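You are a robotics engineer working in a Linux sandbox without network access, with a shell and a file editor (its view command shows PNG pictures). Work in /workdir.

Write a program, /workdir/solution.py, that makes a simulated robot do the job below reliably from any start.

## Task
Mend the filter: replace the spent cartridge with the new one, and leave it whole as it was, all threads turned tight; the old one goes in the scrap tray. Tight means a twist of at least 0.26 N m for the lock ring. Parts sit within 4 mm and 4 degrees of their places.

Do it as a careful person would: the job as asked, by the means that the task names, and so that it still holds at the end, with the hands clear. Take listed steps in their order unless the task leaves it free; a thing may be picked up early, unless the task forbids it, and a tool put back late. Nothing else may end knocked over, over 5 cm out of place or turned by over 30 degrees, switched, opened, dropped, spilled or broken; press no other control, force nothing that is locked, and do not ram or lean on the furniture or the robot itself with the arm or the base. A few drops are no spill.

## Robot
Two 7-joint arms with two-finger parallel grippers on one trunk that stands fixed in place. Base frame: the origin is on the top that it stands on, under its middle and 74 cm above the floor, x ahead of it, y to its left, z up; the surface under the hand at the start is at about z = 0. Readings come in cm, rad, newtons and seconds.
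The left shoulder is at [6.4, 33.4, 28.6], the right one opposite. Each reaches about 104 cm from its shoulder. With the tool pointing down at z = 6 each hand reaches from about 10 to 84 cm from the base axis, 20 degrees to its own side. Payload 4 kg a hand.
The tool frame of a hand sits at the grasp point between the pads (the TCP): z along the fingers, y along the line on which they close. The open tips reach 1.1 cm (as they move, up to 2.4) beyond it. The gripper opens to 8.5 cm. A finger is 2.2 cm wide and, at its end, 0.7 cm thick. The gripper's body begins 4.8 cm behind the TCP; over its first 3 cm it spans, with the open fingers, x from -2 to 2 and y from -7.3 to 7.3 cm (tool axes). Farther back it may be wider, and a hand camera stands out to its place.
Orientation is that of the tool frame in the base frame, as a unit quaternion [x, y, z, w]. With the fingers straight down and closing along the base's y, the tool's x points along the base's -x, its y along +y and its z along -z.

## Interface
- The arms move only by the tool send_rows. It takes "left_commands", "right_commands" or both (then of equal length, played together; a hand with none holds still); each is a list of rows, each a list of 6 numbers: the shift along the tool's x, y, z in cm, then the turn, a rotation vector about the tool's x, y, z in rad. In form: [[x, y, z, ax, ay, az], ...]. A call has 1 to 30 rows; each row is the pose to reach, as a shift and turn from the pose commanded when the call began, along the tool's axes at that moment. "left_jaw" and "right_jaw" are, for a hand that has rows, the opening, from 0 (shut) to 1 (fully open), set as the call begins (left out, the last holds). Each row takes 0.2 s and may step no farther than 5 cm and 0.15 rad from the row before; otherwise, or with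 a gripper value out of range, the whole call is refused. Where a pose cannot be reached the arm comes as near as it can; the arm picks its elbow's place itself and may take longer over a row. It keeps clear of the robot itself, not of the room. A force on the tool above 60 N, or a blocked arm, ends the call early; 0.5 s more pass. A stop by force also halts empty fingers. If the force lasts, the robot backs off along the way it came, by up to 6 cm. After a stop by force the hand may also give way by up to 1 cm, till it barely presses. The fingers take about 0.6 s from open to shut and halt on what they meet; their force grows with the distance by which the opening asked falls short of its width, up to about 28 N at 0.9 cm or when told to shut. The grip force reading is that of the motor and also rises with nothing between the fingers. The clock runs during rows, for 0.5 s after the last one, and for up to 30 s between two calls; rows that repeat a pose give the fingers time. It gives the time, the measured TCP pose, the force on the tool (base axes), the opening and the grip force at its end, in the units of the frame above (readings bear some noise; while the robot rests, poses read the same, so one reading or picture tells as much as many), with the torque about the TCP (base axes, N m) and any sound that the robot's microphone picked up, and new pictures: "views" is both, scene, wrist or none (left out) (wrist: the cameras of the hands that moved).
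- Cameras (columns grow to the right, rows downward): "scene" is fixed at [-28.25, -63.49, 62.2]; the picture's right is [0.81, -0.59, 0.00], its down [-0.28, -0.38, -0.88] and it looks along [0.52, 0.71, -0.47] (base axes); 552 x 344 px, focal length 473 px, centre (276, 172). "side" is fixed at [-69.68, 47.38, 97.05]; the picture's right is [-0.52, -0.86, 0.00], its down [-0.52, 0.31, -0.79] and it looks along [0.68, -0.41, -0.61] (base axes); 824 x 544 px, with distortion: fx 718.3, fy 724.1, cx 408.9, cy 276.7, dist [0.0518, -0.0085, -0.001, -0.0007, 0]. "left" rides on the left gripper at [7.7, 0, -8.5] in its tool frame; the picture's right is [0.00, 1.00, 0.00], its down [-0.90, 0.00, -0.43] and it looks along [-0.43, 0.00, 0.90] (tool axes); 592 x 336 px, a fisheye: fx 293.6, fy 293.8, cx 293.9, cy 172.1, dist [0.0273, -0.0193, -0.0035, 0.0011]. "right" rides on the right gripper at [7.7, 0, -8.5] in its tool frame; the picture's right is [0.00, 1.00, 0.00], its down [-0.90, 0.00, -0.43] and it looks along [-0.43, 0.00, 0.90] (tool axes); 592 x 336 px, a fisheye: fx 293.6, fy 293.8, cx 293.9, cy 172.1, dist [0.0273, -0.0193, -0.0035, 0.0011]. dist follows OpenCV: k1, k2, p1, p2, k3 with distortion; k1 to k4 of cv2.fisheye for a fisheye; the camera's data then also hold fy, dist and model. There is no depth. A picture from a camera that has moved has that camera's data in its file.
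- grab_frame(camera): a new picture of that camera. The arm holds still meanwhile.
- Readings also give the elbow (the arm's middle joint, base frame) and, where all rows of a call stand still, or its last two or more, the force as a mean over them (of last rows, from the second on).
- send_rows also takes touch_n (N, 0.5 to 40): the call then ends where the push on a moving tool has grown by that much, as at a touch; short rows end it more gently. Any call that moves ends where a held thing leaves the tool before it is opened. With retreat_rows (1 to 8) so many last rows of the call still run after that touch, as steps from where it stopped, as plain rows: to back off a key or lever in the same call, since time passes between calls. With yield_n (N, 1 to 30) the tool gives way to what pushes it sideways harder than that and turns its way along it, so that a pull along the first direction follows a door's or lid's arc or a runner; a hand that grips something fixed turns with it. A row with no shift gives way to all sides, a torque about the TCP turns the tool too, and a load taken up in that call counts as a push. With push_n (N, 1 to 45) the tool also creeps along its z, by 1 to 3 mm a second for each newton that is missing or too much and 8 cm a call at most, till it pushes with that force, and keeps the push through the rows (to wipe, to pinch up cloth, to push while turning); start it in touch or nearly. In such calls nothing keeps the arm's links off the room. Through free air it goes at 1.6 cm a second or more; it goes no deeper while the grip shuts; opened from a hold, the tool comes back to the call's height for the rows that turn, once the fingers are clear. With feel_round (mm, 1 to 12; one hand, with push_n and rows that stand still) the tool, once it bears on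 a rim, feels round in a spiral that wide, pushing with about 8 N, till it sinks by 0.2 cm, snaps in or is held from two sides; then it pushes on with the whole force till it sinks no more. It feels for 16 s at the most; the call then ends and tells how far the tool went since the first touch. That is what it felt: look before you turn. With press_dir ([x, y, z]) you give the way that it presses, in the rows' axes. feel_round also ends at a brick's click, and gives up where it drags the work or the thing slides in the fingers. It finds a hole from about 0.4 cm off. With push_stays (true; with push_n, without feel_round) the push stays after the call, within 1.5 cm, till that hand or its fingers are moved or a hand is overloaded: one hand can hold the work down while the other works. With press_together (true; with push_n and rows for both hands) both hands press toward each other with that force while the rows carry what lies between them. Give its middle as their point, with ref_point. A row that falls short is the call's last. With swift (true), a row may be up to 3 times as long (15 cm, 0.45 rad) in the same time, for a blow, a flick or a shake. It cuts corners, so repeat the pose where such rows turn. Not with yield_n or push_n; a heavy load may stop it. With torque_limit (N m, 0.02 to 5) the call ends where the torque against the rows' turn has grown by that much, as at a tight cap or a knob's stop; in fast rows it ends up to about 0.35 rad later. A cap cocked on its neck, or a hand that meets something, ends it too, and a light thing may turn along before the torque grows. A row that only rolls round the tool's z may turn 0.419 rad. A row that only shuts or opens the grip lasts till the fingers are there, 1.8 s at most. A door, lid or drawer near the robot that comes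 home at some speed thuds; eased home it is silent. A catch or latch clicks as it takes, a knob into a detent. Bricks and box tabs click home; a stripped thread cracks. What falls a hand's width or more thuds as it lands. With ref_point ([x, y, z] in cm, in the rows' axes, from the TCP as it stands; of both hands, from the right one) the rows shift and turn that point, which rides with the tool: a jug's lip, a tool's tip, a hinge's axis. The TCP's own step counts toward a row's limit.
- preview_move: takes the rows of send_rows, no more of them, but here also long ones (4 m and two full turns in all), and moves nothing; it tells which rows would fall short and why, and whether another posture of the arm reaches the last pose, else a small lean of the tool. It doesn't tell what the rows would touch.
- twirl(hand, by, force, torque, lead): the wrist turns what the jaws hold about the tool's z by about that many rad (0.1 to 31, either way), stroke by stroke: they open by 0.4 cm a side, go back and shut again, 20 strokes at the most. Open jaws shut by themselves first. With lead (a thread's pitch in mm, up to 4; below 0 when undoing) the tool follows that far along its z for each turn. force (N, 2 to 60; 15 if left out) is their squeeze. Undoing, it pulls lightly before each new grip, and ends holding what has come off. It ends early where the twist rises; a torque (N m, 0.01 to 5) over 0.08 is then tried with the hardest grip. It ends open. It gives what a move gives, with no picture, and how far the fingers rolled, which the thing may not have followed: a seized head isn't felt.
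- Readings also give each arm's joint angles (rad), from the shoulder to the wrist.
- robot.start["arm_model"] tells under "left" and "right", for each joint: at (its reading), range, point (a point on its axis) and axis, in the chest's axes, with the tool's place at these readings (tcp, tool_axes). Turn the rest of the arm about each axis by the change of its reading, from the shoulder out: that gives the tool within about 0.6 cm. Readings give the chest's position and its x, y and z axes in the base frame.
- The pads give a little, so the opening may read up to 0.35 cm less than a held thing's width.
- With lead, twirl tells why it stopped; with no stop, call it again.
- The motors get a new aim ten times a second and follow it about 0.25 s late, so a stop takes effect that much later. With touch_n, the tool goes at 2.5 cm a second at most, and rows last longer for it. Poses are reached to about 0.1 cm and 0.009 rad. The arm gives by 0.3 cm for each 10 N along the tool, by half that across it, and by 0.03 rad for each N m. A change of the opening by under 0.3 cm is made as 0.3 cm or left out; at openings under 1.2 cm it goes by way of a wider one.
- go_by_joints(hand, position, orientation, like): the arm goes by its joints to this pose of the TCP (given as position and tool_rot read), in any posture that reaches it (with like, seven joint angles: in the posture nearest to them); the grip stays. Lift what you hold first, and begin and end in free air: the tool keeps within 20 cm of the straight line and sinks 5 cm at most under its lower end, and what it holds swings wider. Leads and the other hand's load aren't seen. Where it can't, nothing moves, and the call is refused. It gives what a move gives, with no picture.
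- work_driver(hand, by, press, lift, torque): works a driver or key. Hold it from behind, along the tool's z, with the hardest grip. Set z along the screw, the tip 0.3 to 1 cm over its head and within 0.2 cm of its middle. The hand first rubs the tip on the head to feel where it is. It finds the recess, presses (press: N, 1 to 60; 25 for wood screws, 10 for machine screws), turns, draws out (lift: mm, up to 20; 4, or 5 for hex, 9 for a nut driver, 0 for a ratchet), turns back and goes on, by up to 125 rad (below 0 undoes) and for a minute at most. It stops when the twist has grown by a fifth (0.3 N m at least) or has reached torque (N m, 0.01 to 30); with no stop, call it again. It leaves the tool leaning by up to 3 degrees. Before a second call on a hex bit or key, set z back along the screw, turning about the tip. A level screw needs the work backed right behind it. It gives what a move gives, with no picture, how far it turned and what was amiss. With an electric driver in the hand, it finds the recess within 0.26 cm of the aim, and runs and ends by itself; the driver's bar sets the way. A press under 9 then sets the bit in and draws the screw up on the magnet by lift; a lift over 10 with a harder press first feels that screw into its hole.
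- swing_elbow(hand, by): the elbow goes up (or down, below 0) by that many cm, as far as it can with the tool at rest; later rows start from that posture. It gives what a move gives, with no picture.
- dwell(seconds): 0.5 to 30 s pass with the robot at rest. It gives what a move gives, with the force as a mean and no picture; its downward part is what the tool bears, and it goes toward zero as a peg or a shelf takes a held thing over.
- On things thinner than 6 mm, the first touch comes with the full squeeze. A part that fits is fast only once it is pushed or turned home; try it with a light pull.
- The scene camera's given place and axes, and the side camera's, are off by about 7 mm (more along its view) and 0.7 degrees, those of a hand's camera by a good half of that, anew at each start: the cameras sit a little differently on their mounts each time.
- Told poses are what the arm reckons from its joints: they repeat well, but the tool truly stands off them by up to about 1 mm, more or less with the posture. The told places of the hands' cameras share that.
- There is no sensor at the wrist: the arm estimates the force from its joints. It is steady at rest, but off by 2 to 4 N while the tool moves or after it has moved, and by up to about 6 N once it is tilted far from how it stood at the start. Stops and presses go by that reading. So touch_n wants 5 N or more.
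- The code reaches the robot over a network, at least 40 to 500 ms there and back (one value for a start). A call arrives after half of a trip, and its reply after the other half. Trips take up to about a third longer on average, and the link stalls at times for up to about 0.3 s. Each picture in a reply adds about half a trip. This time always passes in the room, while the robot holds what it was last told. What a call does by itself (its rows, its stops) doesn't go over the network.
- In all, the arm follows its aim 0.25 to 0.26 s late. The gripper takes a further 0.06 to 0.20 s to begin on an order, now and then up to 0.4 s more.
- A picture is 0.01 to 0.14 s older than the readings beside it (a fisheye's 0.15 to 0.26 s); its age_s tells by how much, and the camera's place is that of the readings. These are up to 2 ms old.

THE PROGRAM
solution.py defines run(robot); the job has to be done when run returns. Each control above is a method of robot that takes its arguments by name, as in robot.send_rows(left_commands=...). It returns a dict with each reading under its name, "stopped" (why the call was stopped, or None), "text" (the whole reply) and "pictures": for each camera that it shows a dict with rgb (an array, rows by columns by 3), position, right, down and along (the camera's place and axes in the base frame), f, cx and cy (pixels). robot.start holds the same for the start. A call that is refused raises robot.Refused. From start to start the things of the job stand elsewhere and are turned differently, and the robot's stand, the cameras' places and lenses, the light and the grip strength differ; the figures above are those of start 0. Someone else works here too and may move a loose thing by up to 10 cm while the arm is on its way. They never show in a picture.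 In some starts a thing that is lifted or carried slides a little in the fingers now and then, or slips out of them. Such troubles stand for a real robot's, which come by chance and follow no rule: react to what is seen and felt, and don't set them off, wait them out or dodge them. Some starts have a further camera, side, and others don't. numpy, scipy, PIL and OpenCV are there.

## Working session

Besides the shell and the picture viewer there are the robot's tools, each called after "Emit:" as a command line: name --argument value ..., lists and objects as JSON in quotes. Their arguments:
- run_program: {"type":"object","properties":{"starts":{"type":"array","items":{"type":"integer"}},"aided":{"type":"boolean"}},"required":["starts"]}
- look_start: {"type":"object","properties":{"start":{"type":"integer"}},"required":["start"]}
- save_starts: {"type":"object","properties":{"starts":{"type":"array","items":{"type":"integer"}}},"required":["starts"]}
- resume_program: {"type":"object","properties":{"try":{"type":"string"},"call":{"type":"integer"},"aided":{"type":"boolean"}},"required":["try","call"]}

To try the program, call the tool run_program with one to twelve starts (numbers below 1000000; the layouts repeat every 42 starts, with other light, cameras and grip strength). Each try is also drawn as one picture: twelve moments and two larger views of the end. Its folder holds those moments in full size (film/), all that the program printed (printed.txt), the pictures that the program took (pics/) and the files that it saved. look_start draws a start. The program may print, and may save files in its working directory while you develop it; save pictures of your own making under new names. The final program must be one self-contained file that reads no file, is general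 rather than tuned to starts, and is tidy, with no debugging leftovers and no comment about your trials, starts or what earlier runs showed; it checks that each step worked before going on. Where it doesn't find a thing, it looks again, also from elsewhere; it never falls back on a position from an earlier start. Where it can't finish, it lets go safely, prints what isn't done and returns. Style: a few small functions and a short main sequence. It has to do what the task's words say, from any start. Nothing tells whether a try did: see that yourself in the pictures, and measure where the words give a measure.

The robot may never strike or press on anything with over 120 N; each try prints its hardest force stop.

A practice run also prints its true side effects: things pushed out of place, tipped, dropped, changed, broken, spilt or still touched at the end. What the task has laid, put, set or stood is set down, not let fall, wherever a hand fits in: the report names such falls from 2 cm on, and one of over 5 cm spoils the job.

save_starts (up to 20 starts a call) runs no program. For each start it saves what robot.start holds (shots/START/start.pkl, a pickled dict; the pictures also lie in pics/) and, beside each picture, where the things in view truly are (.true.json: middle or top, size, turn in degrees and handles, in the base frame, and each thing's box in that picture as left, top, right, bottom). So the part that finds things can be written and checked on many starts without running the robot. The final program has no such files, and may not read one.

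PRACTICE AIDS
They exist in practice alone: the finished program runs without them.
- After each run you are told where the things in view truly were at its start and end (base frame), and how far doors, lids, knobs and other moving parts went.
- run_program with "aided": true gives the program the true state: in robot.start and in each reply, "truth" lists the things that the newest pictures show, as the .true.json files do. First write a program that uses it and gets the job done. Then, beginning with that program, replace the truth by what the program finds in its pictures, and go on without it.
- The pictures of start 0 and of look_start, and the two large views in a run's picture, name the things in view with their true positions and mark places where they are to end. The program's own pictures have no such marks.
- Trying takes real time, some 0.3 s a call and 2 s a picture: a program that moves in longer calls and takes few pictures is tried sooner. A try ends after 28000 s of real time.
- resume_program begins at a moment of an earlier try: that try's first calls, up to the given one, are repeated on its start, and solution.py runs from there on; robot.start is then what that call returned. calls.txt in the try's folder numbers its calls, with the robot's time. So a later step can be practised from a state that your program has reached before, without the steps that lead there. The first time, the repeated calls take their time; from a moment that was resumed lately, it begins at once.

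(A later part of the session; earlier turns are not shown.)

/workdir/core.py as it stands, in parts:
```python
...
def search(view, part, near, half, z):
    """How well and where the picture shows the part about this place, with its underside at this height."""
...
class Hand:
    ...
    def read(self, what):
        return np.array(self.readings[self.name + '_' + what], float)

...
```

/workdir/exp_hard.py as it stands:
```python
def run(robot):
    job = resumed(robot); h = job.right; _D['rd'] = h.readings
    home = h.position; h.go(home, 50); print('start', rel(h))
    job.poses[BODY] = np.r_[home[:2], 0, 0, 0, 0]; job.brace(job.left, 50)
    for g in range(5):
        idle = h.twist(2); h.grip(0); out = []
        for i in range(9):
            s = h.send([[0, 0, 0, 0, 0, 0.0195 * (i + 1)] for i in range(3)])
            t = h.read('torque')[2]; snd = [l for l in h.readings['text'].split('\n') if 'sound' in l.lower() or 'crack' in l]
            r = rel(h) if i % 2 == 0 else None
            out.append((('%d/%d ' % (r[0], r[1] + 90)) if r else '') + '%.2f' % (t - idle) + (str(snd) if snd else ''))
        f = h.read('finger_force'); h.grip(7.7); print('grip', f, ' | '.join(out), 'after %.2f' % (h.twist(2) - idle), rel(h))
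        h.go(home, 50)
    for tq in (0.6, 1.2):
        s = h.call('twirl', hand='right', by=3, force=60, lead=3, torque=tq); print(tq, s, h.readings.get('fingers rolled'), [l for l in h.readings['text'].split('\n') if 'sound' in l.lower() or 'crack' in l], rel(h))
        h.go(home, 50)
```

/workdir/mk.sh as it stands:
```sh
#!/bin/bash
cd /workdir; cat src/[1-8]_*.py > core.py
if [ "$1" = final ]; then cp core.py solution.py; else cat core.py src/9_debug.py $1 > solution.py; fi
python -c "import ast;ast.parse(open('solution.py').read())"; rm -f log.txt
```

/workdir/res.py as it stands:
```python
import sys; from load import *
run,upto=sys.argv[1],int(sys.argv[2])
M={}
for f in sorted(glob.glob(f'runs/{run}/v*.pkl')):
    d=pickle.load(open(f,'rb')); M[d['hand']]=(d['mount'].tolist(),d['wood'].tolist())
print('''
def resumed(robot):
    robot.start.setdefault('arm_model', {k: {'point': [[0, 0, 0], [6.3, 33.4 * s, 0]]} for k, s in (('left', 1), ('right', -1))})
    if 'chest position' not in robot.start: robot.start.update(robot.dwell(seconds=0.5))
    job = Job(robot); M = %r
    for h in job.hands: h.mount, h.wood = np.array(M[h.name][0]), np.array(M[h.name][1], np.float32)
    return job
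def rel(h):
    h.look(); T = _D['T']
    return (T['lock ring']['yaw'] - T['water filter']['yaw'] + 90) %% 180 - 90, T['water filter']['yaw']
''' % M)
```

Emit:
resume_program --try "041_start73" --call 184 --aided true

```text
start 73: the program ran to its end; ended at 743 s after 125 calls; force stops 0; side effects: wf body is still touched; wf ring is still touched; picture: runs/045_start73/film.png
truly, at the start (base frame, cm): new cartridge middle [17.2, -21.9, 4.3], turned -161.0 degrees; grit sieve middle [16.5, 3.0, 16.6], turned -90.0 degrees; filter lid middle [16.5, 3.0, 18.9], turned -90.0 degrees; scrap top [16.5, 19.5, 0.4], turned -90.0 degrees; leaflet middle [39.9, 1.9, 13.3], turned -79.0 degrees; water filter middle [15.0, 3.0, 8.6], turned -90.0 degrees; strainer basket middle [25.0, 44.5, 3.7], turned -90.0 degrees; scrap tray middle [16.5, 19.5, 1.3], turned -90.0 degrees
truly, at the end (base frame, cm): new cartridge middle [15.1, 3.9, 11.0], turned 67.0 degrees; grit sieve middle [-0.1, 16.1, 1.0], turned -90.0 degrees; filter lid middle [8.0, -14.1, 2.0], turned -90.0 degrees; lock ring middle [15.1, 4.0, 13.3], turned -133.0 degrees; spent cartridge middle [16.4, 19.6, 4.7], turned 150.0 degrees; scrap top [16.5, 19.5, 0.4], turned -90.0 degrees; water filter middle [13.7, 4.5, 8.6], turned -110.0 degrees; leaflet middle [39.9, 1.9, 13.3], turned -79.0 degrees; scrap tray middle [16.5, 19.5, 1.3], turned -90.0 degrees; strainer basket middle [25.0, 44.5, 3.7], turned -90.0 degrees; wiper frame middle [11.0, 44.5, 3.0], turned -90.0 degrees
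start (-12.0, -90.0)
grip 38.0 -14/0 0.79 | 0.80 | -17/0 1.09 | 0.57 | -18/0 0.64 | 0.72 | -18/0 0.35 | 0.21 | -18/0 0.58 after -0.01 (-18.0, -90.0)
grip 38.8 -18/0 0.22 | 1.05 | -19/-2 1.04 | 1.08 | -20/-2 0.97 | 0.81 | -19/-3 0.65 | 0.43 | -20/-3 0.07 after -0.06 (-19.0, -93.0)
grip 37.7 -20/-3 0.28 | 0.04 | -20/-3 0.96 | 1.01 | -20/-3 0.84 | 0.73 | -20/-3 0.56 | 0.55 | -20/-3 0.31 after -0.08 (-20.0, -93.0)
grip 37.2 -20/-3 0.45 | 0.24 | -20/-3 0.87 | 1.09 | -21/-3 1.08 | 0.99 | -21/-3 0.79 | 0.62 | -21/-3 0.38 after 0.04 (-21.0, -93.0)
grip 37.5 -21/-3 0.49 | 0.24 | -21/-3 0.69 | 1.38 | -22/-3 1.18 | 1.02 | -22/-3 0.80 | 0.74 | -22/-3 0.54 after 0.07 (-22.0, -93.0)
0.6 the twist at the wrist rose to the torque asked for 0.017 [] (-22.0, -93.0)
1.2 the force on the tool changed by as much as was asked; the commanded pose is now the measured one 2.356 [] (-22.0, -111.0)
```

Emit:
resume_program --try "041_start76" --call 188 --aided true

```text
start 76: the program ran to its end; ended at 743 s after 124 calls; force stops 0; side effects: wf body is still touched; picture: runs/046_start76/film.png
truly, at the start (base frame, cm): new cartridge middle [12.1, -12.3, 4.3], turned 105.0 degrees; grit sieve middle [21.5, 3.0, 16.6], turned -90.0 degrees; filter lid middle [21.5, 3.0, 18.9], turned -90.0 degrees; scrap top [21.5, 19.5, 0.4], turned -90.0 degrees; leaflet middle [47.1, -5.2, 13.3], turned -78.0 degrees; water filter middle [20.0, 3.0, 8.6], turned -90.0 degrees; strainer basket middle [30.0, 44.5, 3.7], turned -90.0 degrees; scrap tray middle [21.5, 19.5, 1.3], turned -90.0 degrees
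truly, at the end (base frame, cm): new cartridge middle [21.3, 3.0, 11.0], turned 81.0 degrees; grit sieve middle [39.0, 25.0, 1.0], turned -90.0 degrees; filter lid middle [27.0, -14.0, 2.0], turned -90.0 degrees; lock ring middle [21.3, 3.1, 13.3], turned 66.0 degrees; spent cartridge middle [21.5, 19.5, 4.7], turned -90.0 degrees; scrap top [21.5, 19.5, 0.4], turned -90.0 degrees; water filter middle [19.8, 3.3, 8.6], turned -97.0 degrees; scrap tray middle [21.5, 19.5, 1.3], turned -90.0 degrees; leaflet middle [47.1, -5.2, 13.3], turned -78.0 degrees; strainer basket middle [30.0, 44.5, 3.7], turned -90.0 degrees; wiper frame middle [16.0, 44.5, 3.0], turned -90.0 degrees
start (-6.0, -90.0)
grip 22.6 -8/0 0.19 | 0.53 | -11/0 0.41 | 0.36 | -11/0 0.32 | 0.10 | -12/0 0.65 | 0.89 | -14/0 0.76 after -0.06 (-14.0, -90.0)
grip 24.0 -14/0 0.96 | 0.86 | -14/0 0.68 | 0.48 | -14/0 0.64 | 0.40 | -15/0 0.27 | 0.81 | -15/0 0.79 after 0.02 (-15.0, -90.0)
grip 23.8 -15/0 0.64 | 0.61 | -15/0 0.53 | 0.53 | -16/0 0.48 | 0.33 | -15/-1 0.25 | 0.78 | -15/-1 0.89 after 0.02 (-15.0, -91.0)
grip 24.0 -15/-1 0.67 | 0.69 | -16/-1 0.73 | 0.54 | -16/-1 0.42 | 0.22 | -16/-1 0.45 | 0.09 | -16/-1 0.88 after 0.11 (-16.0, -91.0)
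grip 23.9 -16/-1 0.66 | 0.65 | -16/-1 0.82 | 0.48 | -16/-1 0.46 | 0.40 | -17/-1 0.24 | 0.19 | -17/-1 1.02 after 0.07 (-17.0, -91.0)
0.6 the twist at the wrist rose to the torque asked for 0.017 [] (-17.0, -91.0)
1.2 the force on the tool changed by as much as was asked; the commanded pose is now the measured one 1.606 [] (-17.0, -97.0)
```

```bash
cd /workdir; python - <<'E'
import glob,re
for f in sorted(glob.glob('runs/0[2-4]*/log.txt')):
    m=re.search(r'rose to the torque asked for ([\d.]+)',open(f).read())
    if m and float(m[1])<9.25: print(f[5:-8],m[1],end='; ')
E
grep twirl runs/041_start69/calls.txt runs/030_start2/calls.txt 2>/dev/null; python res.py 041_start69 0 > x.py; sed 's/for tq in (0.6, 1.2):/for tq in ():/' exp_hard.py >> x.py; ./mk.sh x.py
```

```text
028_start9 9.233; 030_start28 9.233; 030_start7 8.779; 032_start1 9.233; 032_start14 9.233; 032_start21 9.233; 032_start35 9.233; 032_start4 9.215; 032_start6 9.215; 032_start7 9.215; 035_start1 9.233; 035_start4 9.233; 036_start11 9.215; 037_start49 9.233; 037_start50 9.233; 037_start51 9.233; 037_start56 9.215; 037_start63 9.233; 037_start77 9.215; 037_start84 9.233; 037_start91 9.233; 037_start98 9.233; 039_start53 9.233; 039_start54 9.233; 039_start55 9.233; 039_start57 9.233; 039_start59 9.233; 039_start60 9.215; 039_start61 9.233; 039_start62 9.215; 039_start64 9.215; 039_start65 9.215; 039_start66 9.215; 041_start67 9.215; 041_start68 9.233; 041_start69 9.215; 041_start73 9.233; 041_start74 9.215; 041_start75 9.215; 041_start79 9.233; 045_start73 0.017; 046_start76 0.017; runs/041_start69/calls.txt:84 249.2 s twirl
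runs/041_start69/calls.txt:183 565.5 s twirl
runs/030_start2/calls.txt:84 205.8 s twirl
runs/030_start2/calls.txt:195 467.0 s twirl
```

```bash
cd /workdir && python res.py 030_start2 0 > x.py; sed 's/for tq in (0.6, 1.2):/for tq in ():/' exp_hard.py >> x.py; ./mk.sh x.py
```

```text
(no output)
```

Emit:
resume_program --try "030_start2" --call 195 --aided true

```text
start 2: the program ran to its end; ended at 612 s after 118 calls; force stops 0; side effects: wf body is still touched; wf ring is still touched; picture: runs/047_start2/film.png
truly, at the start (base frame, cm): new cartridge middle [18.5, -11.5, 4.3], turned -39.0 degrees; grit sieve middle [21.5, 3.0, 16.6], turned -90.0 degrees; filter lid middle [21.5, 3.0, 18.9], turned -90.0 degrees; scrap top [21.5, 19.5, 0.4], turned -90.0 degrees; leaflet middle [44.3, 1.8, 13.3], turned -81.0 degrees; water filter middle [20.0, 3.0, 8.6], turned -90.0 degrees; strainer basket middle [30.0, 44.5, 3.7], turned -90.0 degrees; leaflet middle [52.8, 57.0, 13.3], turned -90.0 degrees; pusher middle [33.0, 56.0, 4.5], turned -90.0 degrees
truly, at the end (base frame, cm): new cartridge middle [21.3, 3.2, 11.0], turned -98.0 degrees; grit sieve middle [7.0, -15.0, 1.0], turned -90.0 degrees; filter lid middle [27.0, -21.0, 2.0], turned -90.0 degrees; lock ring middle [21.3, 3.2, 13.3], turned 62.0 degrees; spent cartridge middle [21.3, 19.6, 4.7], turned -90.0 degrees; scrap top [21.5, 19.5, 0.4], turned -90.0 degrees; water filter middle [19.9, 3.3, 8.6], turned -95.0 degrees; leaflet middle [44.3, 1.8, 13.3], turned -81.0 degrees; scrap tray middle [21.5, 19.5, 1.3], turned -90.0 degrees; strainer basket middle [30.0, 44.5, 3.7], turned -90.0 degrees; wiper frame middle [16.0, 44.5, 3.0], turned -90.0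 degrees
start (-6.0, -90.0)
grip 37.4 -9/0 0.27 | -0.10 | -14/0 0.52 | 1.09 | -16/0 0.43 | 0.68 | -16/0 0.59 | 0.13 | -16/-2 0.76 after -0.01 (-16.0, -92.0)
grip 42.4 -16/-2 0.70 | 1.33 | -18/-3 1.41 | 1.49 | -20/-5 1.37 | 1.26 | -20/-5 1.16 | 0.90 | -20/-5 0.69 after -0.20 (-20.0, -95.0)
grip 41.6 -20/-5 0.73 | 0.32 | -21/-5 -0.17 | 0.77 | -21/-5 1.12 | 0.94 | -21/-5 0.97 | 0.80 | -22/-5 0.70 after -0.13 (-22.0, -95.0)
grip 40.9 -22/-5 0.69 | 0.61 | -22/-5 0.45 | 1.22 | -22/-5 1.22 | 1.24 | -22/-5 1.23 | 0.95 | -23/-5 0.76 after 0.15 (-23.0, -95.0)
grip 40.9 -23/-5 0.79 | 0.77 | -23/-5 0.49 | 0.89 | -23/-5 1.71 | 1.46 | -23/-5 1.17 | 0.87 | -23/-5 0.91 after 0.08 (-23.0, -95.0)
```

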